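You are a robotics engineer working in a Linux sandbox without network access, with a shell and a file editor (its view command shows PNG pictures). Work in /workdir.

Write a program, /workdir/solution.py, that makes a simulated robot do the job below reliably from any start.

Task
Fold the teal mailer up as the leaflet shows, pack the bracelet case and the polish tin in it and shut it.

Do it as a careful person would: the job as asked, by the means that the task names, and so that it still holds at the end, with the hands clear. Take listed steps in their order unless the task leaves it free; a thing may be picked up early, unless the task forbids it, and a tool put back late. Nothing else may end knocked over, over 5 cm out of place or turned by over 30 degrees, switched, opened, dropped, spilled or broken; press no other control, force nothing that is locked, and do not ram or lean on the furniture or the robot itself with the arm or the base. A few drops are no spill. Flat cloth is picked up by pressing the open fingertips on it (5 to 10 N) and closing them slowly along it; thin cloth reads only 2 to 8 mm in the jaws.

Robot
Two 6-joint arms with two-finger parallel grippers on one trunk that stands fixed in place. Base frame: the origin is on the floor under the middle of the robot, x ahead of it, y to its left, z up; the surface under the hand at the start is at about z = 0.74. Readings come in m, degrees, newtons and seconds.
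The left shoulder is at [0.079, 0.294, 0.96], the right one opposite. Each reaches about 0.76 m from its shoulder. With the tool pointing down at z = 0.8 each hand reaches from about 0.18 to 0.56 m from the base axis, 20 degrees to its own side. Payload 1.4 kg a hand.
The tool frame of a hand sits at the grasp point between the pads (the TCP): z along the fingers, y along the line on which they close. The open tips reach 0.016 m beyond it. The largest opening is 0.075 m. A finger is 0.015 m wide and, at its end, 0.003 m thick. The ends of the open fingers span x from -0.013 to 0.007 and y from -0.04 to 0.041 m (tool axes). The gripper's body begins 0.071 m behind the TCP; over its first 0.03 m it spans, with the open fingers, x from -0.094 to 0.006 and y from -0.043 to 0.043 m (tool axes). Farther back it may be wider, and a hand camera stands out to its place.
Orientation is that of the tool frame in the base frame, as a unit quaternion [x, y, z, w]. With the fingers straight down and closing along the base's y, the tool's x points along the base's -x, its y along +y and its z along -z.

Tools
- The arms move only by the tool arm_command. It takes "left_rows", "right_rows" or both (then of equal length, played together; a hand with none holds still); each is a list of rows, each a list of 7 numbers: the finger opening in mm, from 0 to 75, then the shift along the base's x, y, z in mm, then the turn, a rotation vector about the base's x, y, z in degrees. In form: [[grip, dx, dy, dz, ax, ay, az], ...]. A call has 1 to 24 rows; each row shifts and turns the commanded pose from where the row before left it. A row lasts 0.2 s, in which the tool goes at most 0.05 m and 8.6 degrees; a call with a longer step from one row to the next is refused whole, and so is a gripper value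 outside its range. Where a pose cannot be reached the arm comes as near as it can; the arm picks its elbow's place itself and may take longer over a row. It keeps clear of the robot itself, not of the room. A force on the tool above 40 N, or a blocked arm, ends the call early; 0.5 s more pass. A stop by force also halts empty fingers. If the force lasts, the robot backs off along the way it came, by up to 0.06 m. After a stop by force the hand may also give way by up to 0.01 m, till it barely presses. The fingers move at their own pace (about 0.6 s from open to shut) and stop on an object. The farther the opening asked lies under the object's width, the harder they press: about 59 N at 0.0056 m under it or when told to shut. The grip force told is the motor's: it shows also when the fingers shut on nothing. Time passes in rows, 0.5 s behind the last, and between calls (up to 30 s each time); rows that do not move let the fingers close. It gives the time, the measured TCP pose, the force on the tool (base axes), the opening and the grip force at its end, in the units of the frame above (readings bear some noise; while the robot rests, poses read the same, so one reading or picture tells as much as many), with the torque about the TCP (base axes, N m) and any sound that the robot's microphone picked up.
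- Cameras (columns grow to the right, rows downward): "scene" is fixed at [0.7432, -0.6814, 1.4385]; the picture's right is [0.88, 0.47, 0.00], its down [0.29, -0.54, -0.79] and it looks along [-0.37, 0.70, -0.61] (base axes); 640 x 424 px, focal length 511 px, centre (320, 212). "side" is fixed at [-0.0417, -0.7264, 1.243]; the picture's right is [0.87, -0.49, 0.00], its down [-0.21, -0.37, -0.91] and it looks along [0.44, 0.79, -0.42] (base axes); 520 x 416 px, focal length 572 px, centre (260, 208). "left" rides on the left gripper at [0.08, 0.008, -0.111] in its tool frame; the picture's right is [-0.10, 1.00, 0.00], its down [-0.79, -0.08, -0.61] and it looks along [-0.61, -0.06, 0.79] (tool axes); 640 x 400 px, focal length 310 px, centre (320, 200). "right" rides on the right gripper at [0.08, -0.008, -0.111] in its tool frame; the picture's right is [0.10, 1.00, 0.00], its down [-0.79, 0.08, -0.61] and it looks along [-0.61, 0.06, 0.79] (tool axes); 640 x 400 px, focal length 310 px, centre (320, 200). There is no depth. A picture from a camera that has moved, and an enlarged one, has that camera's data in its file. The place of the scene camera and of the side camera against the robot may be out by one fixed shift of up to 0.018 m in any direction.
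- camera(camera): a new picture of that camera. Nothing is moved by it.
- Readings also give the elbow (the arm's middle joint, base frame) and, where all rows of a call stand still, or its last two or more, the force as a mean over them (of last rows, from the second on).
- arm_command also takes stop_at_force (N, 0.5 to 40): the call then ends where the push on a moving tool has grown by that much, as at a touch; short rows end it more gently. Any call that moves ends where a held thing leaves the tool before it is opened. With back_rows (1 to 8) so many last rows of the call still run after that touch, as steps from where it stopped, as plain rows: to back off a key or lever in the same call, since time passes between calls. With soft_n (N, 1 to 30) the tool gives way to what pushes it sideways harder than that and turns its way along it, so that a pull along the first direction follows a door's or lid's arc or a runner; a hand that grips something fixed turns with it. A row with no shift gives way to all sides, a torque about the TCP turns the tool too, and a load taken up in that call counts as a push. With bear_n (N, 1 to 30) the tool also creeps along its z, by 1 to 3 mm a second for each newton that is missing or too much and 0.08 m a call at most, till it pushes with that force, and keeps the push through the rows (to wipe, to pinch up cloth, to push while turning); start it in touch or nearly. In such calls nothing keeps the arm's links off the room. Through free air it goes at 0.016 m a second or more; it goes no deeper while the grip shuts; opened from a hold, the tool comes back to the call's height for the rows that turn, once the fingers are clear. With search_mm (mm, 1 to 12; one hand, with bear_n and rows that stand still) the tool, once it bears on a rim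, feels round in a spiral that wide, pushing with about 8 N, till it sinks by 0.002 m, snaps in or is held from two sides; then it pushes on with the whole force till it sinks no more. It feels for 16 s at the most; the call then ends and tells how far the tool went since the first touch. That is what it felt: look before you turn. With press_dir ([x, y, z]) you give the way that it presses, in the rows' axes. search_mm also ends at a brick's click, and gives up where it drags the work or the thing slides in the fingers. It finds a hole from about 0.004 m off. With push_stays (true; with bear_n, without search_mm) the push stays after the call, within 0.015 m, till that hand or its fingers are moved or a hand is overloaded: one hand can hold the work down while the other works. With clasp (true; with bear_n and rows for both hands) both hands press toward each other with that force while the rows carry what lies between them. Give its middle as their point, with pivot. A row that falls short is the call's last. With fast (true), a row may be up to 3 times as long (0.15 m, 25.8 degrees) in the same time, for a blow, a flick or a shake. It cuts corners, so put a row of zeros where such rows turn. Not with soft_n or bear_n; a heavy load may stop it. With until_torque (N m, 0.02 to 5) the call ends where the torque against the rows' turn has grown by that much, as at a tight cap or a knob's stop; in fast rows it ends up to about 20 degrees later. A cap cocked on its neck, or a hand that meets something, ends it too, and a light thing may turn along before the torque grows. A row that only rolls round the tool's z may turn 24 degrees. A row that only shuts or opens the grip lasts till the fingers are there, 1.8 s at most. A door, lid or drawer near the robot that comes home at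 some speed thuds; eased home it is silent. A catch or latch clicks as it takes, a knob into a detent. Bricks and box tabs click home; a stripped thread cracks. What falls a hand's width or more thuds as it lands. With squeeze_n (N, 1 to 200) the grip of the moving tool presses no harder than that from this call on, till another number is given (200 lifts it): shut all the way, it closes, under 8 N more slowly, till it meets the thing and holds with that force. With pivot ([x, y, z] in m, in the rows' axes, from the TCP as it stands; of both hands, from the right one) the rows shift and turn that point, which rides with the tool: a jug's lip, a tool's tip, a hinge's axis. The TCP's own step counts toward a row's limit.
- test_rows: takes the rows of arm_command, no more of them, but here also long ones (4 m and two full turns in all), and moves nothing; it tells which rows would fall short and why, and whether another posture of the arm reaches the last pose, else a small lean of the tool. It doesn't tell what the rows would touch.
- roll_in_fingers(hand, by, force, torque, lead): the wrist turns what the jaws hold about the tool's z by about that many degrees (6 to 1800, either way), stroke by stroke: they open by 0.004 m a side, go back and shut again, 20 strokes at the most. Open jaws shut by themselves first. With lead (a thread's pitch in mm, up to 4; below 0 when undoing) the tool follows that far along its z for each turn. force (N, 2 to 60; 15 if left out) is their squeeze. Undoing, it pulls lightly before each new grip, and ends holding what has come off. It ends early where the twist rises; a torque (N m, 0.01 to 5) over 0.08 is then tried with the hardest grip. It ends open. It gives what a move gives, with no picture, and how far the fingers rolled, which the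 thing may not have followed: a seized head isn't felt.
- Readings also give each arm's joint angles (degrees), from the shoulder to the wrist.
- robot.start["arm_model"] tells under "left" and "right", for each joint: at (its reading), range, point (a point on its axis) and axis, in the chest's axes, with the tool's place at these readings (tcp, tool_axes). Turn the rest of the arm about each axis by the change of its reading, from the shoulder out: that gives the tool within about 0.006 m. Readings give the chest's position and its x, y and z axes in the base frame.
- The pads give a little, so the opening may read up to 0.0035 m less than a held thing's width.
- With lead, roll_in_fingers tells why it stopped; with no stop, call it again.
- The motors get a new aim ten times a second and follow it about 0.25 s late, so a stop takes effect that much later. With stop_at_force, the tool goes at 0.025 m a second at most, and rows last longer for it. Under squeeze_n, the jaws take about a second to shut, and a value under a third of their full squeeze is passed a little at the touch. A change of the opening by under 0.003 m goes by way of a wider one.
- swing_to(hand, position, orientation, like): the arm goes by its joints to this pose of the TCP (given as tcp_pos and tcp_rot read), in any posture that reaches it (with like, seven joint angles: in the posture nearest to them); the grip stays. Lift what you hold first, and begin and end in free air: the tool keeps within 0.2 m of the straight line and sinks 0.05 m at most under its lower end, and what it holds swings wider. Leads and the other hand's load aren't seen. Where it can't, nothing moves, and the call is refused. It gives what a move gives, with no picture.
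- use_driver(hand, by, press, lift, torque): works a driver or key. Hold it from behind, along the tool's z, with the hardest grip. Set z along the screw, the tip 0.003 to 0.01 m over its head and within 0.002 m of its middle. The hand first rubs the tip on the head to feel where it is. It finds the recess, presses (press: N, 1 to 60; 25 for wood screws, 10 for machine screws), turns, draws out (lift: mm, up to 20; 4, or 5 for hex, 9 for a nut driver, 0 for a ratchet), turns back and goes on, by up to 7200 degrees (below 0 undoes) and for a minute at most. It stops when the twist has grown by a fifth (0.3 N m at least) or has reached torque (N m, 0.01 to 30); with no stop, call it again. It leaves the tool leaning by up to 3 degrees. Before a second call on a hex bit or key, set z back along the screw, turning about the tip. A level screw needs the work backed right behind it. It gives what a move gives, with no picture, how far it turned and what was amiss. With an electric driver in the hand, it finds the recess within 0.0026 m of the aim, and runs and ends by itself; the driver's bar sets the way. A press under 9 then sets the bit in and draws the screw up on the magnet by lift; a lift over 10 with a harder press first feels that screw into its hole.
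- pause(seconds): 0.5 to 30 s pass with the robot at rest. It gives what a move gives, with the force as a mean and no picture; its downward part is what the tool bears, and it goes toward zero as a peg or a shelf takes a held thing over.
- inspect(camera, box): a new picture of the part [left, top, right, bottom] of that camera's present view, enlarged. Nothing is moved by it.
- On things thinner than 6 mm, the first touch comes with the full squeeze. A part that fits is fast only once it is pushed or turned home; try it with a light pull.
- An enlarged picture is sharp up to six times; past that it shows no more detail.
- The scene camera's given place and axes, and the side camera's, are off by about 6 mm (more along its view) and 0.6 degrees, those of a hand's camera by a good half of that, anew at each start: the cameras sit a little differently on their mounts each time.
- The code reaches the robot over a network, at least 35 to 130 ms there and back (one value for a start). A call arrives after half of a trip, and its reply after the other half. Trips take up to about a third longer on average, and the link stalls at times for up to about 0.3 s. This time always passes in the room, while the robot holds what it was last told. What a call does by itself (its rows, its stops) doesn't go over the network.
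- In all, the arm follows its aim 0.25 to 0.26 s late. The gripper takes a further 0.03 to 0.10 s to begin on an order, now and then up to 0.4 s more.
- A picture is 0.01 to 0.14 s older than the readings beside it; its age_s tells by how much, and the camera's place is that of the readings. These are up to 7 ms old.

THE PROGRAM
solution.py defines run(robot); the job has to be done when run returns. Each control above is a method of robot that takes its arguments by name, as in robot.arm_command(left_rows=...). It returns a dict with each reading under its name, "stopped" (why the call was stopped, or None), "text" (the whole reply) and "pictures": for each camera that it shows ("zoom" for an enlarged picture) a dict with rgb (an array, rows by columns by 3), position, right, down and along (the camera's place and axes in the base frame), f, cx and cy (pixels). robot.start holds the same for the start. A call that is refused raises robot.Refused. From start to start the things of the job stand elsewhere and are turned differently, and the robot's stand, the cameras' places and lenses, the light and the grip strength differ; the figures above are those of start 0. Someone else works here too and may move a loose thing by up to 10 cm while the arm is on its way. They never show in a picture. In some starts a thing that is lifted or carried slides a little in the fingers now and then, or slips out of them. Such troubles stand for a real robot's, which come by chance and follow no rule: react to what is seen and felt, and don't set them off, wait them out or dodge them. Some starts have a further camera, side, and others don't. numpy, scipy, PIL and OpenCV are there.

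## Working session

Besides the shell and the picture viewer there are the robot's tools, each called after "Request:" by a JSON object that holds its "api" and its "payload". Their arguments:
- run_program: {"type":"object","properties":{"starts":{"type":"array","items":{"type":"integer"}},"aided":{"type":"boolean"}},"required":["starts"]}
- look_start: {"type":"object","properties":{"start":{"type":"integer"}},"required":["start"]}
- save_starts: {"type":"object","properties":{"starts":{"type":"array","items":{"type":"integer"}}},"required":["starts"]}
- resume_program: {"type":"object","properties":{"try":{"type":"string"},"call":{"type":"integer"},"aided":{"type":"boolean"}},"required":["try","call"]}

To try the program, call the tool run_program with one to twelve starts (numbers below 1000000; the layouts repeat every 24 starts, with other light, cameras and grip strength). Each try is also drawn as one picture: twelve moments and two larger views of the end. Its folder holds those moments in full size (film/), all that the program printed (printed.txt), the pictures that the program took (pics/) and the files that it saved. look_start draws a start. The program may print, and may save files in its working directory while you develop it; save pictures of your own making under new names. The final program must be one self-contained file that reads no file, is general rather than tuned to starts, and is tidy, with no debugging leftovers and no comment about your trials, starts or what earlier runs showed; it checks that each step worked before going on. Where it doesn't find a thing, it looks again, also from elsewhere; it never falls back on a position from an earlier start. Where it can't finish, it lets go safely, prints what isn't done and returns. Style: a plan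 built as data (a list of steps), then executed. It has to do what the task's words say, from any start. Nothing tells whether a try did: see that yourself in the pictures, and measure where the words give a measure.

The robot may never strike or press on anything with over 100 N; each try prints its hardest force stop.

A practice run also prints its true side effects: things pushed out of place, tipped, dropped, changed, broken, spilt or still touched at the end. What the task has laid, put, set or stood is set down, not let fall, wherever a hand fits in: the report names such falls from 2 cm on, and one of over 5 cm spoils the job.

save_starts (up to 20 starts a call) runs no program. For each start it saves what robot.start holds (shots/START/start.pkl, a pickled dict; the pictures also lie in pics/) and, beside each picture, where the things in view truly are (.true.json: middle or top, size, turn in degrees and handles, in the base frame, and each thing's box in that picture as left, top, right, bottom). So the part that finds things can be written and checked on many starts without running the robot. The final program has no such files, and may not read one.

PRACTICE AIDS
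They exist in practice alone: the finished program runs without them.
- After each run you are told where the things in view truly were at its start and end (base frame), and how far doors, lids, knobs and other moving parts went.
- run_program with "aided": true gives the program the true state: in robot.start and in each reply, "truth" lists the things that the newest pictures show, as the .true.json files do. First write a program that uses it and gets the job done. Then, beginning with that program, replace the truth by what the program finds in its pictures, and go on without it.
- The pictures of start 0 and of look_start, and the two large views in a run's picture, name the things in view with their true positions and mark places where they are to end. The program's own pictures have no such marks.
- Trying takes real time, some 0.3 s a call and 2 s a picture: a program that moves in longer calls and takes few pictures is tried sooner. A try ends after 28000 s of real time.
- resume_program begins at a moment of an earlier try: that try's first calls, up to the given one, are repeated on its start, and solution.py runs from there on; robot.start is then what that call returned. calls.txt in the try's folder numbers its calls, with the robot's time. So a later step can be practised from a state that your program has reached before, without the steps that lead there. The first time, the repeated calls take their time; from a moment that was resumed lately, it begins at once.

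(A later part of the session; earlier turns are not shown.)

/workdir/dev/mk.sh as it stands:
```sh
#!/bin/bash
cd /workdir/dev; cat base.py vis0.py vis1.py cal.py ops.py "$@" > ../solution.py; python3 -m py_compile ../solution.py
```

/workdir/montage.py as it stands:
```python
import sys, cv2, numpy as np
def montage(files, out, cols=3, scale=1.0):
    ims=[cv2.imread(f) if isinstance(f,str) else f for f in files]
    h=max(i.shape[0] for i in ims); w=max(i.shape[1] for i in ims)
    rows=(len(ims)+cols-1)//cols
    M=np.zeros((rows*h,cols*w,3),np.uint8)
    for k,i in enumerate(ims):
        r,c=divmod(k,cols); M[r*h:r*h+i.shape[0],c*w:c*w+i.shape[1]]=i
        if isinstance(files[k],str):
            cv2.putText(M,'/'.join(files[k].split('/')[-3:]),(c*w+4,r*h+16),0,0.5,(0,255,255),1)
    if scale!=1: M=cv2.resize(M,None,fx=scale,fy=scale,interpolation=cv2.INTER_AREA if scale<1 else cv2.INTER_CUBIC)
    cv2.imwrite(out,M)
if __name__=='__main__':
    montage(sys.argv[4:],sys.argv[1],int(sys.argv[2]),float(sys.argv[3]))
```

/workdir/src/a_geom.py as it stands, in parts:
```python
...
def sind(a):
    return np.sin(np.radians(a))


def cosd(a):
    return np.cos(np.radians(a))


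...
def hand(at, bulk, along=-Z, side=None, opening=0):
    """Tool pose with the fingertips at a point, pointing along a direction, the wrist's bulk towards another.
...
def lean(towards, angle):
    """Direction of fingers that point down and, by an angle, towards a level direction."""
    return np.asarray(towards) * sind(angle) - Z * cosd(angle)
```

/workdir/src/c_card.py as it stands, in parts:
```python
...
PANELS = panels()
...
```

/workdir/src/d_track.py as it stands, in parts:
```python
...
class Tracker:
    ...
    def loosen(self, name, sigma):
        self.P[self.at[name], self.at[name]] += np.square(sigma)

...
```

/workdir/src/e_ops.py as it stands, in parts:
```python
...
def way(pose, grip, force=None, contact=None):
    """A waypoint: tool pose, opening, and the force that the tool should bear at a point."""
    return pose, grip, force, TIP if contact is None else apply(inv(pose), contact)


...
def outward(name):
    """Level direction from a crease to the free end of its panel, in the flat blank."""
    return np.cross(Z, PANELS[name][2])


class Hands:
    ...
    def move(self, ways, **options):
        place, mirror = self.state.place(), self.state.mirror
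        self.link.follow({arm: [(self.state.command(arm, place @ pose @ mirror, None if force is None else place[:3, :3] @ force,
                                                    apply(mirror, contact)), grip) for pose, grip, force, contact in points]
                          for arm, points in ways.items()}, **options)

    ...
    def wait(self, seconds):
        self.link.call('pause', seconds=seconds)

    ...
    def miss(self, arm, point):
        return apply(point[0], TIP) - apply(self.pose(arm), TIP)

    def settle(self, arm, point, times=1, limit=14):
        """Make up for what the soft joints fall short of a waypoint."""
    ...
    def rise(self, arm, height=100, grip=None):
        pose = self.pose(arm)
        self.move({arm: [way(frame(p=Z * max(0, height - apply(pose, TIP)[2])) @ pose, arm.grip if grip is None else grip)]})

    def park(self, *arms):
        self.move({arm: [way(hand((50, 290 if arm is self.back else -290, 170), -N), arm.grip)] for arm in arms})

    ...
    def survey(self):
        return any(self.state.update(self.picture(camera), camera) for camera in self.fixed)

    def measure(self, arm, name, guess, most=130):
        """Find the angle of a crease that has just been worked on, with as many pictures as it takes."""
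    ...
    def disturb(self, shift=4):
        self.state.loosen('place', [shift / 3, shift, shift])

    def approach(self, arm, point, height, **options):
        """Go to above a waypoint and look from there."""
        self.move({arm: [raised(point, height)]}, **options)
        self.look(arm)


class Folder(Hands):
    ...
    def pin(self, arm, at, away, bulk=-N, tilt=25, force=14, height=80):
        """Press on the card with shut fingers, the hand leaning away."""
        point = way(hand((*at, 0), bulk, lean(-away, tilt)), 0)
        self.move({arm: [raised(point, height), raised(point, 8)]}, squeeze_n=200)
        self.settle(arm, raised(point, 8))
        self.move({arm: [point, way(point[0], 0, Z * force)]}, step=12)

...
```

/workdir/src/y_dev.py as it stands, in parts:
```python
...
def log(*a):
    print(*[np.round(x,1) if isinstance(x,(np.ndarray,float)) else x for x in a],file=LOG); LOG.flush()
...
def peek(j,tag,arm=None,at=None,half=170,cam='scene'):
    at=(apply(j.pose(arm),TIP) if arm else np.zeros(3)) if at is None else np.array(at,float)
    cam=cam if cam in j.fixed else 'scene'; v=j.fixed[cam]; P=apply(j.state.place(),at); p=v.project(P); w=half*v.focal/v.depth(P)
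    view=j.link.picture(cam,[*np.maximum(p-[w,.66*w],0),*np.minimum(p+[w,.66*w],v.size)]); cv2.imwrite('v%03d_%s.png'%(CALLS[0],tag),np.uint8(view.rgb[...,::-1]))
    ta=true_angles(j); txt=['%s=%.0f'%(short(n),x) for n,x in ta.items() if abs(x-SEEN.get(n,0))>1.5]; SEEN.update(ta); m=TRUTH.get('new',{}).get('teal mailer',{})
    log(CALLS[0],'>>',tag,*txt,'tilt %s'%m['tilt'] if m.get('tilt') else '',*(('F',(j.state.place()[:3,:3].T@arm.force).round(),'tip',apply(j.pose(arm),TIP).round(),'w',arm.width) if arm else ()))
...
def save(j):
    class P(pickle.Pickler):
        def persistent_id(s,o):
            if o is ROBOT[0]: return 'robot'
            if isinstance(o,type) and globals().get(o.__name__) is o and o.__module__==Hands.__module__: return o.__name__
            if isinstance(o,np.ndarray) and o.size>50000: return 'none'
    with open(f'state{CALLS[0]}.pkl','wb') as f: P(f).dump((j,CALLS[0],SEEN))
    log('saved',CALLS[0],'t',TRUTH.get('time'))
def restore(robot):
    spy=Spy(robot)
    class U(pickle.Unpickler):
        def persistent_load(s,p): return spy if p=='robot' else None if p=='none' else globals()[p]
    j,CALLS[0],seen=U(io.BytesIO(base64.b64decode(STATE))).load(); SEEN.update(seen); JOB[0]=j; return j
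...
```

```bash
cd /workdir && cat src/y_dev.py mk.sh r.sh dat.sh v.sh; cat dev/ops.py; cat dev/mock.py dev/m1.py
```

```text
import pickle,io,base64,time
np.set_printoptions(precision=1,suppress=True,linewidth=200)
LOG=open('log.txt','w'); CALLS=[0]; TRUTH={}; JOB=[None]; ROBOT=[None]; OVER=[True]
def log(*a):
    print(*[np.round(x,1) if isinstance(x,(np.ndarray,float)) else x for x in a],file=LOG); LOG.flush()
def short(n): return ''.join(w[0] for w in n.split()) if ' ' in n else n
class Spy:
    Refused=Exception
    def __init__(s,r): s.r=r; s.start=r.start; s.Refused=r.Refused; ROBOT[0]=s
    def __getattr__(s,name):
        def f(**k):
            r=getattr(s.r,name)(**k); CALLS[0]+=1; j=JOB[0]
            if r.get('truth'):
                t=r['truth']; t=t['things'] if isinstance(t,dict) else t
                if r.get('pictures'): TRUTH['new']={x['name']:x for x in t}; TRUTH.update(TRUTH['new'])
            ex=[l for l in r['text'].split('\n') if not l.startswith(('time:','left_','right_','chest ','stops so far','left joints allow','right joints allow','truth'))]
            if ex and name not in('camera','inspect'): log('  [%d]'%CALLS[0],' | '.join(ex)[:230])
            if 'time' in r: TRUTH['time']=r['time']
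            return r
        return f
def true_angles(j,new=True):
    nf={'right':'near','left':'far'} if j.state.mirror[1,1]>0 else {'right':'far','left':'near'}; out={}
    for n,x in (TRUTH.get('new',{}) if new else TRUTH).items():
        if n.startswith('teal mailer ') and 'now' in x:
            w=n[12:].replace('lid flap','flap').replace('lid wing','wing').split(); w[0]=nf.get(w[0],w[0]); out[' '.join(w)]=x['now']
    return out
_play=Link.play
def play(s,parts,*a):
    try: return _play(s,parts,*a)
    finally:
        j=JOB[0]
        for arm in parts: open('data.txt','a').write(repr([CALLS[0],arm.name,parts[arm][-1][0].tolist(),arm.pose.tolist(),arm.joints.tolist(),arm.force.tolist(),arm.torque.tolist(),apply(j.pose(arm),TIP).tolist(),arm.width,arm.squeeze])+'\n')
Link.play=play
_update=Tracker.update; SEEN={}
def update(s,view,camera):
    j=JOB[0]; arm=s.link.arms.get(camera); before=j.pose(arm) if arm else None; p0=s['place']; sh=_update(s,view,camera); ta=true_angles(j); txt=[]
    for n in CREASES:
        if n in ta and (abs(ta[n]-SEEN.get(n,0))>1.5 or abs(ta[n]-s[n])>4) and s.sigma(n)<15: txt.append('%s=%.0f/%.0f~%.0f'%(short(n),ta[n],s[n],s.sigma(n))); SEEN[n]=ta[n]
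    m=TRUTH.get('new',{}).get('teal mailer')
    if m:
        tr=np.array([(m['yaw']+90)%180-90,m['centre'][0]*1000,m['centre'][1]*1000]); txt.append('B%s err%s'%(tr.round(),(s['place']-tr).round()))
        if m['tilt']: txt.append('TILT %s'%m['tilt'])
    if arm: now=j.pose(arm); txt.append('d%s %.1f'%((apply(now,TIP)-apply(before,TIP)).round(),np.linalg.norm(rotvec(now[:3,:3]@before[:3,:3].T))))
    log(CALLS[0],camera,'%.2f'%sh,*txt)
    if OVER[0]:
        i,p,n,o,J=s.linearise(view,camera); im=np.uint8(view.rgb[...,::-1]).copy(); im[view.hidden>0]//=2
        for q,f in zip(p,o): cv2.circle(im,tuple(np.int32(q*8)),7,(0,0,255) if f else (0,255,255),-1,cv2.LINE_AA,3)
        cv2.imwrite('o%03d_%s.png'%(CALLS[0],camera),im[::-1,::-1] if arm else im)
    return sh
Tracker.update=update
def peek(j,tag,arm=None,at=None,half=170,cam='scene'):
    at=(apply(j.pose(arm),TIP) if arm else np.zeros(3)) if at is None else np.array(at,float)
    cam=cam if cam in j.fixed else 'scene'; v=j.fixed[cam]; P=apply(j.state.place(),at); p=v.project(P); w=half*v.focal/v.depth(P)
    view=j.link.picture(cam,[*np.maximum(p-[w,.66*w],0),*np.minimum(p+[w,.66*w],v.size)]); cv2.imwrite('v%03d_%s.png'%(CALLS[0],tag),np.uint8(view.rgb[...,::-1]))
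    ta=true_angles(j); txt=['%s=%.0f'%(short(n),x) for n,x in ta.items() if abs(x-SEEN.get(n,0))>1.5]; SEEN.update(ta); m=TRUTH.get('new',{}).get('teal mailer',{})
    log(CALLS[0],'>>',tag,*txt,'tilt %s'%m['tilt'] if m.get('tilt') else '',*(('F',(j.state.place()[:3,:3].T@arm.force).round(),'tip',apply(j.pose(arm),TIP).round(),'w',arm.width) if arm else ()))
Hands.peek=peek
Hands.peek_scan=lambda j,n,b,m:log('   scan',short(n),b,'true',true_angles(j,False).get(n),'margin',m)
def cheat(j):
    for n,x in true_angles(j,False).items(): j.state.expect(n,x,1)
def begin(robot,cls):
    j=JOB[0]=cls(Spy(robot)); return j
def save(j):
    class P(pickle.Pickler):
        def persistent_id(s,o):
            if o is ROBOT[0]: return 'robot'
            if isinstance(o,type) and globals().get(o.__name__) is o and o.__module__==Hands.__module__: return o.__name__
            if isinstance(o,np.ndarray) and o.size>50000: return 'none'
    with open(f'state{CALLS[0]}.pkl','wb') as f: P(f).dump((j,CALLS[0],SEEN))
    log('saved',CALLS[0],'t',TRUTH.get('time'))
def restore(robot):
    spy=Spy(robot)
    class U(pickle.Unpickler):
        def persistent_load(s,p): return spy if p=='robot' else None if p=='none' else globals()[p]
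    j,CALLS[0],seen=U(io.BytesIO(base64.b64decode(STATE))).load(); SEEN.update(seen); JOB[0]=j; return j
EDGE=[275,270,304,304,304,233,350,312,279,312,283,275,245,262,254,300,245,241,220,207,283,250,190,258]

def edge_of(robot):
    t=robot.start['truth']; t=t['things'] if isinstance(t,dict) else t
    c=np.array([x for x in t if x['name']=='teal mailer'][0]['centre'][:2])*1000
    L=[(433,14),(475,-143),(498,6),(488,-144),(482,81),(370,46),(503,14),(482,-27),(421,46),(504,-74),(444,77),(440,57),(465,-106),(457,171),(472,66),(464,-172),(415,28),(461,-88),(340,120),(336,-18),(469,75),(383,-30),(390,-61),(421,-35)]
    return EDGE[int(np.linalg.norm(L-c,axis=1).argmin())]
#!/bin/bash
# mk.sh runfile [RUN CALL]
cd /workdir/src; cat [a-g]_*.py y_dev.py /workdir/exp/lib.py /workdir/exp/$1.py > ../solution.py
[ -n "$2" ] && echo "STATE='$(base64 -w0 $(ls -d ../runs/$2*)/state$3.pkl)'" >> ../solution.py
python3 -m py_compile ../solution.py
#!/bin/bash
# r.sh [FROM [pattern]] : short log of all starts of the last run
cd /workdir; n=$(ls -d runs/*|tail -1|cut -c6-8)
for d in runs/$n*; do echo "== $d"; awk -v f=${1:-0} '{c=$1; gsub(/[^0-9]/,"",c); if(c!="")k=c+0; if(k>=f)print}' $d/log.txt | grep -E "${2:->>|scan|^  \[|saved| 0\.00 |!!}" | sed 's/ B\[.*//; s/  */ /g' | cut -c1-170; done
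#!/bin/bash
cd /workdir; python3 - $1 $2 ${3:-$(ls -d runs/*|tail -1)} <<'Q'
import numpy as np,sys
np.set_printoptions(precision=0,suppress=True,linewidth=200)
for l in open(sys.argv[3]+'/data.txt'):
    n,side,cmd,pose,q,F,tq,tip,w,sq=eval(l); cmd,pose=np.array(cmd),np.array(pose); t=lambda M:M[:3,3]+16*M[:3,2]
    if int(sys.argv[1])<=n<=int(sys.argv[2]): print(n,side[0],'tip',np.array(tip),'lag',t(cmd)-t(pose),'q',np.array(q),'F',np.array(F),'T',np.array(tq)*10,'w %.1f %.0f'%(w,sq))
Q
#!/bin/bash
# montage of v*.png of last run: v.sh cols scale [glob] [rundir]
cd /workdir; d=${4:-$(ls -d runs/*|tail -1)}; python3 montage.py pics/m.png ${1:-3} ${2:-0.7} $(ls $d/v${3:-*}.png)
Z=np.array([0,0,1.]); N_=np.array([1.,0,0]); V_=np.array([0,1.,0])
def sind(a): return np.sin(np.radians(a))
def cosd(a): return np.cos(np.radians(a))
SHORT={'front wall':'F','wall top':'T','inner wall':'I','back wall':'B','lid':'L','lid flap':'P'}
for s_,k_ in(('right','r'),('left','l')): SHORT.update({s_+' side':'S'+k_,s_+' front ear':'Ef'+k_,s_+' back ear':'Eb'+k_,s_+' lid wing':'W'+k_})
class Job:
    def __init__(s,robot):
        s.b,s.w=begin(robot); b=s.b; s.m=1 if s.w.B[0,0]<0 else -1; s.M=np.array([s.m,1,1.])
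        s.bk,s.fr=(b.R,b.L) if s.m>0 else (b.L,b.R); s.ang={}
    def pose(s,at,bulk,z=-Z,side=None,g=0,dx=0):
        z=unit(np.asarray(z,float)*s.M); x=-np.asarray(bulk,float)*s.M; y=np.cross(z,x)
        P=np.array([dx,0 if side is None else np.sign(y@(np.asarray(side)*s.M))*g/2,16.])
        return hand(np.asarray(at,float)*s.M,x,z,P),g
    def go(s,ways,**k): return s.w.go(ways,**k)
    def tip(s,a,side=None):
        M=inv(s.w.B)@s.w.true(a); return ap(M,[0,0 if side is None else np.sign(M[:3,1]@(np.asarray(side)*s.M))*a.width/2,16])*s.M
    def see(s,tag='',box=(0,0,30,230),cam='scene',sync=True,extra=()):
        c=s.b.pic(cam,zbox(s.w,np.array(box[:3])*s.M,box[3]*511/1150,cam)); t=c.truth; t=t['things'] if isinstance(t,dict) else t
        cv2.imwrite(f'v{s.b.n:03d}_{tag}.png',c.rgb[...,::-1]); nf={'r':'n','l':'f'} if s.m>0 else {'r':'f','l':'n'}; new={}
        for x in t:
            if 'now' in x and x['name'][12:] in SHORT:
                k=SHORT[x['name'][12:]]; k=k[:-1]+nf[k[-1]] if k[-1] in 'rl' else k
                if abs(x['now']-s.ang.get(k,0))>.9: new[k]=x['now']
                s.ang[k]=x['now']
        mv=''
        if any(x['name']=='teal mailer' for x in t):
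            B=trueB(t); d=inv(s.w.B)@B; tilt=[x['tilt'] for x in t if x['name']=='teal mailer'][0]
            if np.linalg.norm(d[:3,3])>1.5 or abs(d[0,1])>.01 or tilt: mv='moved %s %.0f tilt %s'%(np.round(d[:2,3]*s.M[:2]),logd(d[:3,:3])[2],tilt)
            if sync and tilt<4: s.w.B=B
        say(s.b.n,tag,' '.join('%s=%s'%kv for kv in new.items()),mv,*extra)
    def park(s,a):
        sg=1 if a is s.bk else -1
        return s.pose((60,sg*290,170),-N_,g=a.grip)
    def up(s,a,h=100,grip=None,free=False):
        z=s.tip(a)[2]; G=inv(s.w.B)@a.fix@s.w.model(a); G[2,3]+=max(0,h-z); s.go({a:(G,a.grip if grip is None else grip)}); s.free() if free else 0
    def give(s,a,at):
        r=np.linalg.norm((ap(s.w.B,np.array(at,float)*s.M)-a.point[0])[:2])-20
        return r*r/80000+.3
    def hold(s,a,at,lean,force=14):
        z=-Z*cosd(25)-np.asarray(lean)*sind(25); P=lambda h:s.pose((*at,h),-N_,z)
        s.go({a:[P(90),P(8)]},squeeze_n=200); s.go({a:[P(0),(*P(0),Z*force)]},step=12)
    def pinch(s,a,H,e,L,th,bulk,roll=36,d=13,sq=11,force=15,bias=-2.5):
        H=np.array(H,float); o=L*cosd(th)+4; g=min(75,o+d); I=H+e*(o-g); roll=roll if th>1.2 else 27
        def P(h,r,w,grip,F=(0,0,0)):
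            G,_=s.pose(I+Z*h,bulk,-Z*cosd(r)+e*sind(r),-e,w); return G,grip,np.array(F)*s.M,ap(inv(G),(I+Z*h)*s.M)
        s.go({a:P(40,bias,g,g)},squeeze_n=200); s.look(a); s.go({a:P(8,bias,g,g)})
        err=ap(P(8,bias,g,g)[0],TIP)-s.w.tip(a); I=I+err*s.M*[1,1,0]
        s.go({a:[P(0,bias,g,g),P(0,bias,g,g,Z*force)]},step=15)
        s.w.shift(a,(0,0,0),3,grip=L-1,squeeze_n=sq); w=a.width; ex=[a.force,w,s.b.last[a.side+'_grasp_force']]
        s.go({a:[P(0,r,w,L-1,Z*force+e*4*min(1,(r+3)/6)) for r in np.r_[-1.5,-.5,.5,2,np.arange(4,roll+1,2.5)]]})
        ex+=[a.width,s.b.last[a.side+'_grasp_force'],a.force,s.tip(a,-e)-I]
        if a.width>L+1: s.wait(3)
        s.go({a:[P(0,roll,75,75),P(30,roll,75,75)]},squeeze_n=200,step=15); s.free()
        return ex
    def pad(s,H,e,L,th,bulk,r=42,inter=5):
        H=np.array(H,float)
        if th<=90: at=H+e*(L*cosd(th)+.8*sind(th)-inter*np.clip((80-th)/30,0,1))+Z*max(5,L*sind(th)-(L-r))
        else: at=H+e*(r*cosd(th)+.8*sind(th))+Z*(r*sind(th)-.8*cosd(th))
        return s.pose(at,bulk,-Z,e,75)
    def settle(s,a,G,n=2,lim=14):
        G=G[0] if isinstance(G,tuple) else G; tot=np.zeros(3)
        for _ in range(n):
            d=ap(G,TIP)-s.w.tip(a); new=tot+d; new*=min(1,lim/np.linalg.norm(new))
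            if np.linalg.norm(d)<1.5: break
            s.w.shift(a,new-tot,2); tot=new
    def wait(s,t): s.b.call('pause',seconds=t)
    def lift(s,a,key,H,e,L,bulk):
        for k in range(6):
            th=s.ang.get(key,0)
            if th>11: break
            ex=s.pinch(a,H,e,L,th,bulk); s.see('pinch',extra=ex)
    def crease(s,a,key,H,e,L,bulk,peak):
        th=s.ang[key]; r=L-14; P=lambda t,**k:s.pad(H,e,L,t,bulk,r,**k)
        G,g=P(th,inter=-6); s.go({a:[(T(p=(0,0,40))@G,g),(G,g)]})
        s.go({a:[P(t,inter=8) for t in np.linspace(th,peak,int((peak-th)/9)+2)]}); s.settle(a,P(peak)); s.wait(6); s.see('peak',extra=(a.force,s.tip(a,e)))
        s.go({a:[P(t) for t in np.linspace(peak,.577*peak-14,8)]}); s.up(a,100); s.see('rel')
    def earpose(s,sg,ep,th,z=6,clear=0,pitch=32,g=32,yaw=None):
        e=sg*N_; o=ep*V_; roll=np.interp(th,[60,110,150],[7,0,-8]); g=np.interp(th,[110,135],[g,0]); r=np.interp(th,[30,110],[55,45])
        yaw=np.interp(th,[0,60],[30 if sg>0 else 10,35]) if yaw is None else yaw
        d=lambda t:o*cosd(t)-e*sind(t); nr=lambda t:e*cosd(t)+o*sind(t)
        at=86*e+62.2*o+Z*z+r*d(th)+(1+clear+np.interp(th-yaw,[0,60,120],[0,8,7]))*nr(th)
        return s.pose(at,-d(yaw),-Z*cosd(pitch)-d(yaw)*sind(pitch)-nr(yaw)*sind(roll),nr(yaw),g)
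    def ear(s,a,sg,ep,peak=152):
        P=lambda t,**k:s.earpose(sg,ep,t,**k)
        s.go({a:P(0,z=80,clear=28,g=55)}); s.free(a); s.look(a); s.go({a:P(0,clear=24,g=55)}); s.settle(a,P(0,clear=24,g=55),1)
        s.go({a:[P(t) for t in np.linspace(0,peak,16)]}); s.settle(a,P(peak),1); s.wait(6); s.see('peak',extra=(a.force,s.tip(a,sg*N_)))
        s.go({a:[P(t) for t in np.linspace(peak,.577*peak-10,8)]+[P(.577*peak-10,z=80)]}); s.see('rel')
    def tipover(s,a,ep,deg,v=25,pitch=-6):
        o=-ep*V_; P=lambda z,g,n=86:s.pose((n,ep*v,z),o,-Z*cosd(pitch)+o*sind(pitch),None,g)
        s.go({a:P(85,50,92)}); s.free(a); s.look(a); s.go({a:P(22,50,92)}); s.settle(a,P(22,50,90),1); s.go({a:[P(22,25),P(22,0)]}); s.w.shift(a,(0,0,0),1,grip=0)
        G=P(22,0)[0]; h=np.array([0,ep*64.5,0]); R=lambda t:(lambda r:T(r,h-r@h))(rv([-ep*t,0,0]))
        s.go({a:[(R(t)@G,0,Z*4) for t in np.linspace(0,deg,int(deg/6)+1)]}); s.wait(3); s.see('tipped',box=(0,0,80,300),extra=(a.width,a.force),sync=False)
        s.go({a:[(R(t)@G,0) for t in np.linspace(deg,0,int(deg/7)+1)]}); s.go({a:[P(22,40),P(85,40)]}); s.free(a); s.see('back')
    def pin(s,a,at,o,force=16,pitch=38):
        P=lambda h:s.pose((*at,h),-o,-Z*cosd(pitch)-o*sind(pitch))
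        s.go({a:P(85)},squeeze_n=200); s.free(a); s.look(a); s.go({a:P(8)}); s.settle(a,P(8),1); s.go({a:[P(0),(*P(0),Z*force)]},step=12)
    def front(s,a):
        o=-V_; D=lambda rho:-Z*cosd(rho)-o*sind(rho); B=lambda at,rho,g:s.pose(at,-N_,D(rho),V_,g)
        def up(ph,clear=0):
            d=o*cosd(ph)+Z*sind(ph); nr=o*sind(ph)-Z*cosd(ph); k=np.interp(ph,[60,85],[1,0])
            return B(64.5*o+d*(118*k+101*(1-k))+k*(18*D(30))+(5*k+3*(1-k)+clear)*(o*cosd(30)-Z*sind(30)),30,0)
        def over(ps,r=42):
            rho=np.interp(ps,[100,160],[30,0]); d=Z*cosd(ps)+V_*sind(ps); nr=Z*sind(ps)-V_*cosd(ps)
            at=62*o+57*Z+r*d+nr*np.interp(ps,[0,90,180],[5.5,3,3])
            return B(at,rho,float(np.clip((at[1]+65.5)/cosd(rho),0,75)) if ps>20 else 0)
        ph=s.ang['F']; G,g=up(ph,15); s.go({a:(T(p=(0,0,50))@G,g)}); s.free(a); s.look(a); s.go({a:(G,g)}); s.settle(a,(G,g),1)
        s.go({a:[up(t) for t in np.linspace(ph,90,12)]}); s.see('up',box=(0,-60,50,200),extra=(a.force,s.tip(a,V_)))
        s.go({a:[over(t) for t in np.linspace(0,90,10)]}); s.see('over',box=(0,-60,50,200),extra=(a.force,s.tip(a,V_)))
        s.up(s.bk,110); s.go({s.bk:s.park(s.bk)}); s.free(s.bk); s.see('alone',box=(0,-60,50,200))
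        s.go({a:[over(t) for t in np.linspace(90,135,6)]}); s.see('135',box=(0,-60,50,200),extra=(a.force,a.width))
        s.go({a:[over(t) for t in np.linspace(135,180,6)]}); s.w.shift(a,(0,0,0),2,grip=0); s.see('180',box=(0,-60,50,200),extra=(a.force,a.width))
        s.w.shift(a,(0,0,0),2,grip=25); s.up(a,90); s.free(a); s.see('done',box=(0,-60,50,200))
    def look(s,a,**k):
        nf={'n':'r','f':'l'} if s.m>0 else {'n':'l','f':'r'}
        s.w.look(a,{(n[:-1]+nf[n[-1]] if n[-1] in 'nf' and len(n)>1 else n):v for n,v in s.ang.items()},**k)
    def free(s,*arms):
        for a in arms or(s.bk,s.fr):
            d=inv(a.cmd)@a.pose
            if np.linalg.norm(d[:3,3])>7 or np.linalg.norm(logd(d[:3,:3]))>3: say('resync',a.side,d[:3,3],logd(d[:3,:3])); a.cmd=a.pose.copy()
    def drag(s,x,y,vb=180,vf=-95):
        w=s.w; B0=w.B; B1=T(rv([0,0,90+90*s.m]),[x,y,740.8])
        P=lambda h:{a:s.pose((0,v,h),-N_,-Z*cosd(20)-np.sign(v)*V_*sind(20)) for a,v in((s.bk,vb),(s.fr,vf))}
        s.go({a:[P(90)[a],P(8)[a]] for a in(s.bk,s.fr)}); s.go(P(-16),step=12)
        n=int(max(np.linalg.norm(B1[:3,3]-B0[:3,3]),2.5*np.linalg.norm(logd(B1[:3,:3]@B0[:3,:3].T)))/12)+1
        s.go({a:[(inv(B0)@lerp(B0,B1,(i+1)/n)@G,g) for i in range(n)] for a,(G,g) in P(-16).items()})
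        w.B=B1
        for _ in range(2):
            s.b.play({a:[[0,*map(float,B1[:3,:3]@((ap(G,TIP)-w.tip(a))*[1,1,0])/2),0,0,0] for _ in range(2)] for a,(G,g) in P(-16).items()})
        s.go(P(5),step=12); s.go(P(100)); s.free(); s.see('drag')
    def wake(s):
        s.go({s.bk:s.pose((40,100,110),-V_-N_*.6,g=75),s.fr:s.pose((40,-200,130),V_-N_*.6,g=75)}); s.w.look(s.bk); s.w.look(s.fr)
import io,base64
def save(j):
    class P(pickle.Pickler):
        def persistent_id(s,o):
            if o is j.b.r: return 'robot'
            if isinstance(o,type) and globals().get(o.__name__) is o and o.__module__==Job.__module__: return o.__name__
    j.b.last={k:v for k,v in j.b.last.items() if k not in('pictures','truth')}
    with open(f'state{j.b.n}.pkl','wb') as f: P(f).dump(j)
    print('saved',j.b.n)
def restore(robot):
    class U(pickle.Unpickler):
        def persistent_load(s,p): return robot if p=='robot' else globals()[p]
    return U(io.BytesIO(base64.b64decode(STATE))).load()
import pickle,glob,os,sys
for f in sorted(glob.glob('/workdir/src/[a-g]_*.py')): exec(open(f).read())
np.set_printoptions(precision=0,suppress=True,linewidth=200)
START=pickle.load(open('/workdir/shots/0/start.pkl','rb'))
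LO=np.array([-140,-80,36,-83,10,-113]); HI=np.array([160,110,141,83,170,113])
class Mock:
    start=START
def mock(cls,x,y,yaw=0,**ang):
    j=cls(Mock()); j.state.expect('place',[yaw,x,y],1); j.back,j.front=j.link.arms['right'],j.link.arms['left']; j.worst=(99,'')
    for k,v in ang.items(): j.state.expect(k.replace('_',' '),v,1)
    j.peek_scan=j.look=j.survey=j.peek=j.wait=j.settle=j.measure=lambda *a,**k:1
    def follow(ways,**k):
        for arm,pts in ways.items():
            for pose,g in pts[::max(1,len(pts)//4)]+pts[-1:]:
                q,ok=arm.solve(pose,arm.joints); m=np.minimum(q-LO,HI-q); tip=apply(pose,TIP)
                w=(m.min(),'%s%d'%(arm.name[0],m.argmin()+1)) if ok else (-99,arm.name[0]+'X')
                if tip[0]<235 and abs(tip[1])<200: w=min(w,((tip[0]-235)/3,arm.name[0]+'b'))
                j.worst=min(j.worst,w); arm.command=arm.pose=pose; arm.grip=g; arm.width=max(g,1.5)
                if ok: arm.joints=q
    j.link.follow=follow
    return j
def table(name,fn,cls=None,xs=(370,390,410,430,450),ys=range(-120,161,40),**ang):
    print(name,'y=',list(ys))
    for x in xs:
        row=[]
        for y in ys:
            j=mock(cls or Folder,x,y,**ang); fn(j); row.append('%4d%-3s'%(j.worst[0],j.worst[1] if j.worst[0]<4 else ''))
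        print('  ',x,*row)
exec(open('/workdir/dev/mock.py').read())
k=dict(ys=range(-40,161,40))
table('crease far',lambda j:j.crease(j.front,'far side',(-86,-42,0),57,V,162,20),far_side=15,**k)
table('crease near',lambda j:j.crease(j.front,'near side',(86,-42,0),57,V,162,10),near_side=15,**k)
table('crease fw',lambda j:j.crease(j.back,'far wing',(-82.3,200,0),52,-V,170,10),far_wing=15,**k)
table('crease nw',lambda j:j.crease(j.back,'near wing',(82.3,200,0),52,-V,170,0),near_wing=15,**k)
table('crease flap',lambda j:j.crease(j.back,'flap',(0,243.5,0),49,-N,170,0),flap=15,**k)
table('pin lid',lambda j:j.pin(j.front,(0,130),-V),**k)
table('ears',lambda j:[j.ear(a,f'{s} {w} ear') for a,w in((j.front,'front'),(j.back,'back')) for s in('near','far')],**k)
```

View /workdir/start0/pics/000_scene.png

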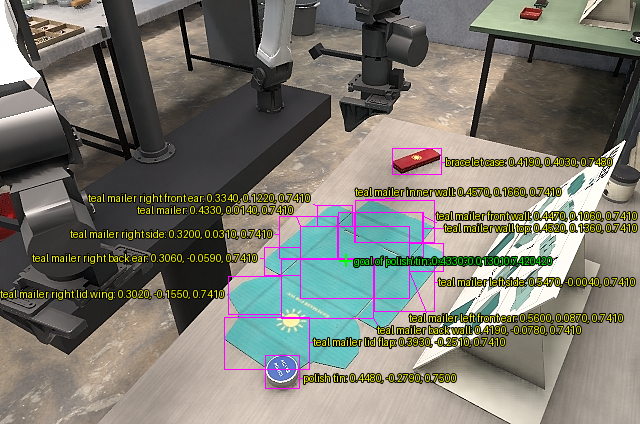

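```bash
cd /workdir && cat > exp/b.py <<'E'
def ear2(self, arm, name, peak=150):
    out, along = outward(PANELS[name][0]), outward(name)
    def at(angle, height=6, clear=0, opening=32):
        roll = np.interp(angle, [60, 110], [7, 0])
        yaw = np.interp(angle, [0, 60], [30 if out[0] > 0 else 10, 35])
        (ear, face), (line, normal) = ((along * cosd(a) - out * sind(a), out * cosd(a) + along * sind(a)) for a in (angle, yaw))
        spot = 86 * out + 62.2 * along + Z * height + ear * np.interp(angle, [30, 110], [55, 45])
        spot = spot + face * (1 + clear + np.interp(angle - yaw, [0, 60, 120], [0, 8, 7]))
        return way(hand(spot, -line, lean(-line, 32) - normal * sind(roll), normal, opening), opening)
    self.approach(arm, at(0, 6, 26, 55), 75)
    self.move({arm: [at(0, 6, 24, 55)]})
    self.settle(arm, at(0, 6, 24, 55))
    self.peek('down',arm,half=120)
    for a0,a1 in((0,30),(30,60),(60,90),(90,120),(120,peak)):
        self.move({arm: [at(a) for a in np.linspace(a0, a1, 4)]}); self.peek('a%d'%a1,arm,half=120); log('   miss',self.miss(arm,at(a1)))
    self.settle(arm, at(peak))
    self.wait(6)
    self.peek('peak', arm)
    rest = 0.577 * peak - 10
    self.move({arm: [at(a) for a in np.linspace(peak, rest, 8)] + [at(rest, 80)]})
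    self.disturb()
    self.state.loosen(PANELS[name][0], 5)
    self.measure(arm, name, 82)
def run(robot):
    j=restore(robot); a,h,s=j.back,j.front,-1
    j.park(a); j.pin(h,(10,s*90),s*V,force=18)
    for side in('near','far'): ear2(j,a,f'{side} back ear')
    j.rise(h,110); j.survey(); save(j)
E
./mk.sh b 042_start8 127; ls runs | tail -4; cat runs/042_start8/log.txt | tail -22 | cut -c1-160; nproc
```

```text
041_start8
042_start22
042_start8
042_start9
   scan nfe 90.0 true 90.1 margin 16.5
117 left 0.79 B[ -3. 407.  30.] err[  1. -12.  13.] d[2. 2. 3.] 0.3
123 >> peak ffe=141 fs=74 nfe=90  F [ 2. -2.  2.] tip [-60. -26.   8.] w 0.0
125 left 0.93 fs=71/73~1 B[ -6. 413.  31.] err[  2. -13.  11.] d[ 9. -2. -2.] 1.8
   scan ffe 82.5 true 83.0 margin 13.4
127 scene 0.74 ffe=83/84~0 B[ -5. 413.  28.] err[  2. -11.  10.]
saved 127 t 218.1
133 right 0.95 B[ -5. 413.  28.] err[  2. -11.   9.] d[-5. -2. -1.] 0.8
139 >> peak fw=4 nbe=47 bw=-2 ns=92 tilt 4 F [ 7. 14. 14.] tip [66. 55. 23.] w 7.0
141 right 0.00 fw=0/0~0 bw=-0/-0~0 ns=87/77~5 B[-15. 419.  51.] err[ 12. -17. -14.] d[3. 0. 0.] 0.4
142 scene 0.00 ns=87/77~5 B[-15. 419.  51.] err[ 12. -17. -14.]
143 side 0.00 ns=87/77~5 B[-15. 419.  51.] err[ 12. -17. -14.]
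144 left 0.00 ns=87/77~5 B[-15. 419.  51.] err[ 12. -17. -14.] d[-1. -1.  0.] 0.5
146 right 0.00 ns=87/77~5 nbe=31/82~3 B[-15. 419.  51.] err[ 12. -17. -14.] d[0. 0. 0.] 0.0
152 >> peak fbe=42 fs=92 tilt 1 F [-2. 12.  9.] tip [-69.  54.  13.] w 2.4
154 right 0.00 ns=87/77~5 nbe=31/82~3 fs=83/71~5 B[ -9. 426.  59.] err[  6. -24. -22.] d[0. 0. 0.] 0.0
155 scene 0.00 ns=87/77~5 nbe=31/82~3 fs=83/71~5 B[ -9. 426.  59.] err[  6. -24. -22.]
156 side 0.00 ns=87/77~5 nbe=31/82~3 fs=83/71~5 B[ -9. 426.  59.] err[  6. -24. -22.]
157 left 0.00 ns=87/77~5 nbe=31/82~3 fs=83/71~5 B[ -9. 426.  59.] err[  6. -24. -22.] d[0. 0. 0.] 0.0
159 scene 0.00 ns=87/77~5 nbe=31/82~3 fs=83/71~5 fbe=27/82~3 B[ -9. 425.  58.] err[  6. -23. -21.]
160 side 0.50 ns=87/82~1 nbe=31/86~2 fbe=27/82~3 B[ -9. 425.  58.] err[  2. -13.  10.]
saved 160 t 271.6
2
```

Request:
{"api": "resume_program", "payload": {"try": "042_start8", "call": 127, "aided": true}}

```text
start 8: the program ran to its end; ended at 279 s after 46 calls; force stops 0; side effects: none; picture: runs/043_start8/film.png
truly, at the start (base frame, m): teal mailer middle [0.421, 0.046, 0.741], turned 167.0 degrees; bracelet case middle [0.548, 0.357, 0.748], turned -2.0 degrees; teal mailer inside top [0.421, 0.045, 0.742], turned 167.0 degrees; polish tin middle [0.363, -0.313, 0.748], turned 94.0 degrees; teal mailer right front ear middle [0.331, 0.161, 0.741], turned to -0.0 degrees (shut 90.0, open 0.0); teal mailer right lid wing middle [0.277, -0.111, 0.741], turned to 0.0 degrees (shut 90.0, open 0.0); teal mailer right back ear middle [0.289, -0.017, 0.741], turned to 0.0 degrees (shut 90.0, open 0.0); teal mailer right side middle [0.309, 0.072, 0.741], turned to -0.0 degrees (shut 90.0, open 0.0); teal mailer lid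 middle [0.379, -0.132, 0.741], turned to -0.0 degrees (shut 90.0, open 0.0); teal mailer back wall middle [0.399, -0.045, 0.741], turned to -0.0 degrees (shut 90.0, open 0.0); teal mailer front wall middle [0.442, 0.137, 0.741], turned to -0.0 degrees (shut 90.0, open 0.0); teal mailer wall top middle [0.449, 0.167, 0.741], turned to -0.0 degrees (shut 90.0, open 0.0); teal mailer inner wall middle [0.456, 0.196, 0.741], turned to -0.0 degrees (shut 90.0, open 0.0); teal mailer lid flap middle [0.359, -0.215, 0.741], turned to -0.0 degrees (shut 90.0, open 0.0); teal mailer left lid wing middle [0.479, -0.159, 0.741], turned to 0.0 degrees (shut 90.0, open 0.0); teal mailer left back ear middle [0.511, -0.069, 0.741], turned to 0.0 degrees (shut 90.0, open 0.0)
truly, at the end (base frame, m): teal mailer middle [0.413, 0.031, 0.741], turned 175.0 degrees; bracelet case middle [0.548, 0.357, 0.748], turned -2.0 degrees; teal mailer inside top [0.413, 0.03, 0.742], turned 175.0 degrees; polish tin middle [0.363, -0.313, 0.748], turned 94.0 degrees; teal mailer left back ear middle [0.474, -0.039, 0.777], turned to 86.1 degrees (shut 90.0, open 0.0); teal mailer back wall middle [0.405, -0.062, 0.741], turned to -0.0 degrees (shut 90.0, open 0.0); teal mailer right front ear middle [0.353, 0.099, 0.776], turned to 89.5 degrees (shut 90.0, open 0.0); teal mailer right back ear middle [0.341, -0.028, 0.776], turned to 84.8 degrees (shut 90.0, open 0.0); teal mailer left front ear middle [0.486, 0.09, 0.777], turned to 82.7 degrees (shut 90.0, open 0.0); teal mailer front wall middle [0.422, 0.124, 0.741], turned to 0.0 degrees (shut 90.0, open 0.0); teal mailer wall top middle [0.425, 0.154, 0.741], turned to 0.6 degrees (shut 90.0, open 0.0); teal mailer left side middle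 [0.508, 0.022, 0.768], turned to 71.9 degrees (shut 90.0, open 0.0); teal mailer inner wall middle [0.428, 0.185, 0.741], turned to 0.2 degrees (shut 90.0, open 0.0); teal mailer lid middle [0.396, -0.151, 0.741], turned to 0.0 degrees (shut 90.0, open 0.0); teal mailer right side middle [0.319, 0.039, 0.768], turned to 73.4 degrees (shut 90.0, open 0.0); teal mailer left lid wing middle [0.499, -0.164, 0.744], turned to 9.1 degrees (shut 90.0, open 0.0)
truly, parts that move: teal mailer right front ear turns from 90 (shut) to 0 (open) degrees: -0 at the start, -9.9 to 151.2 on the way, 89.5 at the end; teal mailer right lid wing turns from 90 (shut) to 0 (open) degrees: 0 at the start, 0 to 0.2 on the way, 0.2 at the end; teal mailer right back ear turns from 90 (shut) to 0 (open) degrees: 0 at the start, -10.2 to 145.1 on the way, 84.8 at the end; teal mailer right side turns from 90 (shut) to 0 (open) degrees: -0 at the start, -0 to 145.7 on the way, 73.4 at the end; teal mailer lid turns from 90 (shut) to 0 (open) degrees: -0 at the start, -3.3 to 8.1 on the way, 0 at the end; teal mailer back wall turns from 90 (shut) to 0 (open) degrees: -0 at the start, -12.7 to 4.3 on the way, -0 at the end; teal mailer front wall turns from 90 (shut) to 0 (open) degrees: -0 at the start, -0.1 to 1.3 on the way, 0 at the end; teal mailer wall top turns from 90 (shut) to 0 (open) degrees: -0 at the start, -0 to 0.6 on the way, 0.6 at the end
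```

```bash
cd /workdir; cat runs/043_start8/log.txt | cut -c1-150 | sed 's/ B\[.*//'; ./v.sh 4 0.5
```

```text
133 right 0.95
136 >> down  F [-0.  0.  2.] tip [ 87. 104.   9.] w 55.4
138 >> a30 nbe=4 ns=80  F [6. 2. 3.] tip [ 68. 111.   7.] w 32.5
   miss [-22.5  -8.7   1.3]
140 >> a60 nbe=14 ns=86  F [6. 4. 5.] tip [ 61. 103.   8.] w 32.8
   miss [-29.8 -20.5   0.3]
142 >> a90 nbe=32 ns=92  F [7. 7. 6.] tip [48. 88. 10.] w 32.0
   miss [-22.9 -26.6  -3.2]
144 >> a120 nbe=114  F [3. 3. 2.] tip [30. 52. 11.] w 32.2
   miss [ -0.5 -13.7  -4.7]
146 >> a150 nbe=145 ns=76  F [0. 1. 2.] tip [38. 21. 12.] w 32.2
   miss [ 5.2 -2.5 -5.8]
149 >> peak  F [-4.  1.  5.] tip [39. 20. 10.] w 32.2
151 right 0.90
   scan nbe 87.5 true 85.2 margin 16.7
153 right 0.89 nbe=85/86~0
156 >> down  F [-1. -1. -0.] tip [-84. 114.   9.] w 55.4
158 >> a30 fbe=5 fs=80 tilt 1 F [-10.  -0.  -2.] tip [-68. 112.  10.] w 32.7
   miss [22.5 -7.2 -2. ]
160 >> a60 fbe=41 fs=84  F [-3. -0.  0.] tip [-41.  90.   8.] w 32.5
   miss [10.3 -7.5  0.2]
162 >> a90 fbe=61  F [-1.  3.  2.] tip [-35.  80.   6.] w 32.7
   miss [ 10.  -18.3   0.7]
164 >> a120 fbe=117 fs=86  F [2. 1. 1.] tip [-31.  46.   7.] w 32.6
   miss [ 1.6 -7.8 -0.8]
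166 >> a150 fbe=141 fs=74  F [7. 6. 4.] tip [-43.  27.   7.] w 32.6
   miss [ 0.  -9.2 -1.1]
169 >> peak fbe=146 fs=71  F [2. 3. 2.] tip [-45.  20.   8.] w 32.6
171 right 0.91
   scan fbe 87.5 true 86.2 margin 18.6
173 scene 0.85 fbe=86/87~1
saved 173 t 278.7
```

View /workdir/pics/m.png

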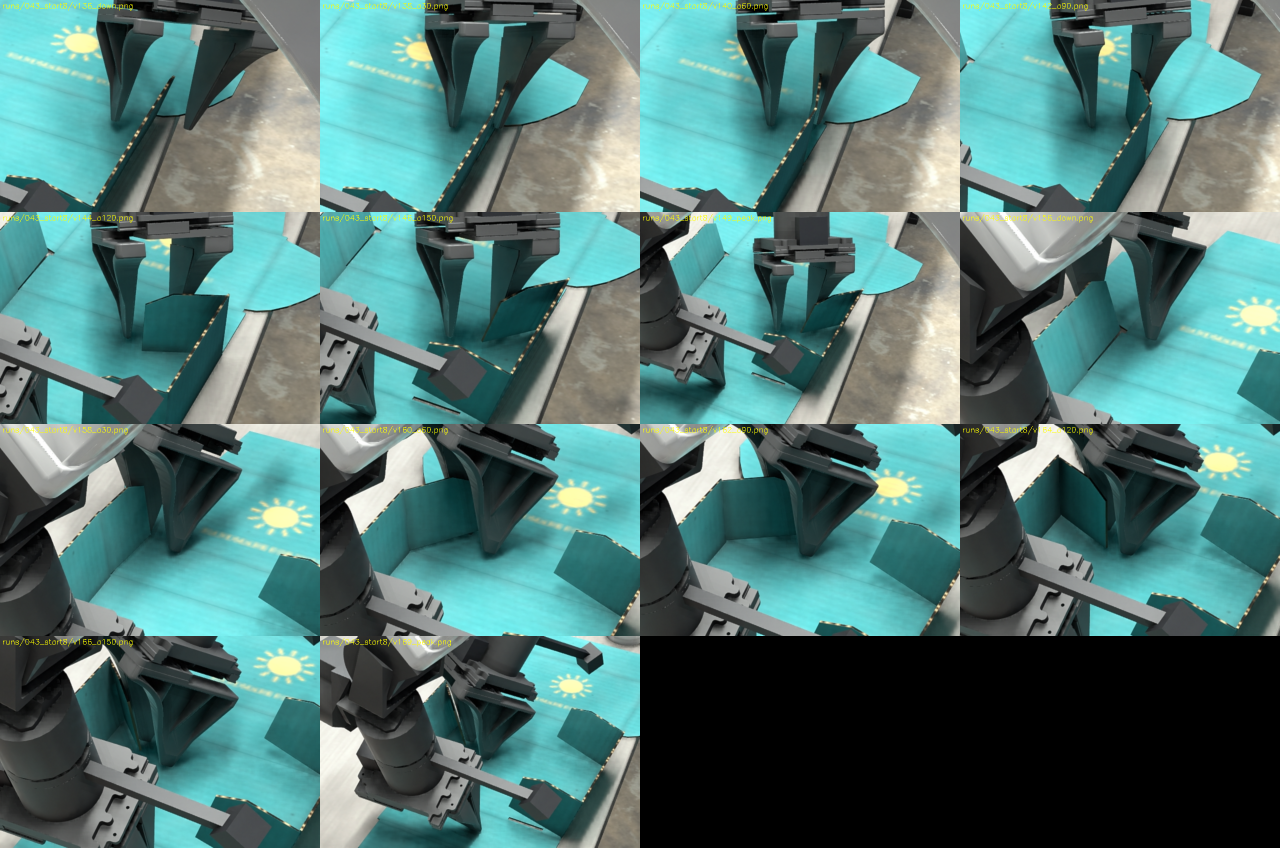

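```bash
cd /workdir; for d in runs/042_start8 runs/042_start22; do echo $d; grep -E "ns=|fs=|scan (ns|fs)|saved" $d/log.txt | sed 's/ B\[.*//; s/  */ /g' | cut -c1-110 | awk '$1<146 || $1=="scan"|| $1=="saved"' | head -42; done
```

```text
runs/042_start8
saved 22 t 22.1
 scan ns 5.0 true 13.8 margin 4.3
 scan ns 12.5 true 13.8 margin 24.3
38 left 0.86 ns=14/11~2
43 >> peak ns=146 nfe=-10 nbe=-10 F [ 4. -1. 6.] tip [ 19. -44. 16.] w 74.7
 scan ns 85.0 true 86.2 margin 39.9
saved 47 t 70.1
52 left 0.86 ns=86/85~0
60 >> hoisted ns=72 fs=40 bw=4 fw=25 lid=8 tilt 40 F [ 2. -1. -3.] tip [ 35. -36. 135.] w 1.4
69 >> hoisted fw=37 ns=74 bw=-7 tilt 37 F [ 3. -0. -2.] tip [ 35. -36. 135.] w 1.4
78 >> hoisted flap=39 ns=84 lid=-3 fw=9 bw=-13 tilt 23 F [-0. -0. -2.] tip [ 86. 19. 171.] w 1.4
 scan fs 15.0 true 40.4 margin 22.3
saved 87 t 136.4
92 left 0.92 flap=10/8~3 fs=14/14~0
97 >> peak fs=140 ffe=-3 fbe=-3 F [-4. -0. 1.] tip [-23. -38. 18.] w 75.3
 scan fs 80.0 true 82.6 margin 28.1
saved 101 t 166.1
107 left 0.89 fs=82/80~1
113 >> peak nfe=151 ns=80 F [ 0. -1. 0.] tip [ 58. -26. 6.] w 0.1
115 left 0.76 ns=77/77~1
123 >> peak ffe=141 fs=74 nfe=90 F [ 2. -2. 2.] tip [-60. -26. 8.] w 0.0
125 left 0.93 fs=71/73~1
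saved 127 t 218.1
139 >> peak fw=4 nbe=47 bw=-2 ns=92 tilt 4 F [ 7. 14. 14.] tip [66. 55. 23.] w 7.0
141 right 0.00 fw=0/0~0 bw=-0/-0~0 ns=87/77~5
142 scene 0.00 ns=87/77~5
143 side 0.00 ns=87/77~5
144 left 0.00 ns=87/77~5
saved 160 t 271.6
runs/042_start22
saved 22 t 20.4
 scan ns 0.0 true 2.3 margin 30.1
34 left 0.75 ns=2/-1~2
 scan ns 5.0 true 10.9 margin 14.7
44 left 0.87 ns=11/1~2
 scan ns 15.0 true 19.5 margin 17.2
56 left 0.83 ns=20/16~3
61 >> peak ns=148 nfe=-17 nbe=-17 F [6. 1. 8.] tip [ 17. -41. 20.] w 75.0
 scan ns 87.5 true 87.8 margin 36.2
saved 65 t 104.9
70 left 0.82 ns=88/87~0 nfe=-4/-0~0 nbe=-5/-0~0
87 >> hoisted fw=35 ns=79 lid=11 bw=-11 tilt 35 F [ 3. 0. -2.] tip [ 36. -34. 135.] w 0.9
96 >> hoisted flap=39 ns=86 lid=-3 fw=9 tilt 24 F [-1. -2. -2.] tip [ 84. 19. 174.] w 0.9
 scan fs 10.0 true 1.1 margin 16.6
saved 105 t 168.8
110 left 0.81 flap=10/5~3 nbe=-5/-0~0 fs=11/11~0
115 >> peak fs=140 ffe=-3 fbe=-3 F [-4. 1. 0.] tip [-22. -37. 20.] w 75.1
 scan fs 80.0 true 82.4 margin 28.4
saved 119 t 196.8
125 left 0.73 nfe=-4/-0~0 nbe=-5/-0~0 fs=82/81~1
131 >> peak nfe=149 ns=80 F [ 0. -1. 1.] tip [ 55. -27. 8.] w 0.2
141 >> peak ffe=152 fs=79 nfe=88 F [ 2. -2. 0.] tip [-59. -25. 7.] w 0.0
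saved 145 t 247.1
saved 173 t 296.6
```

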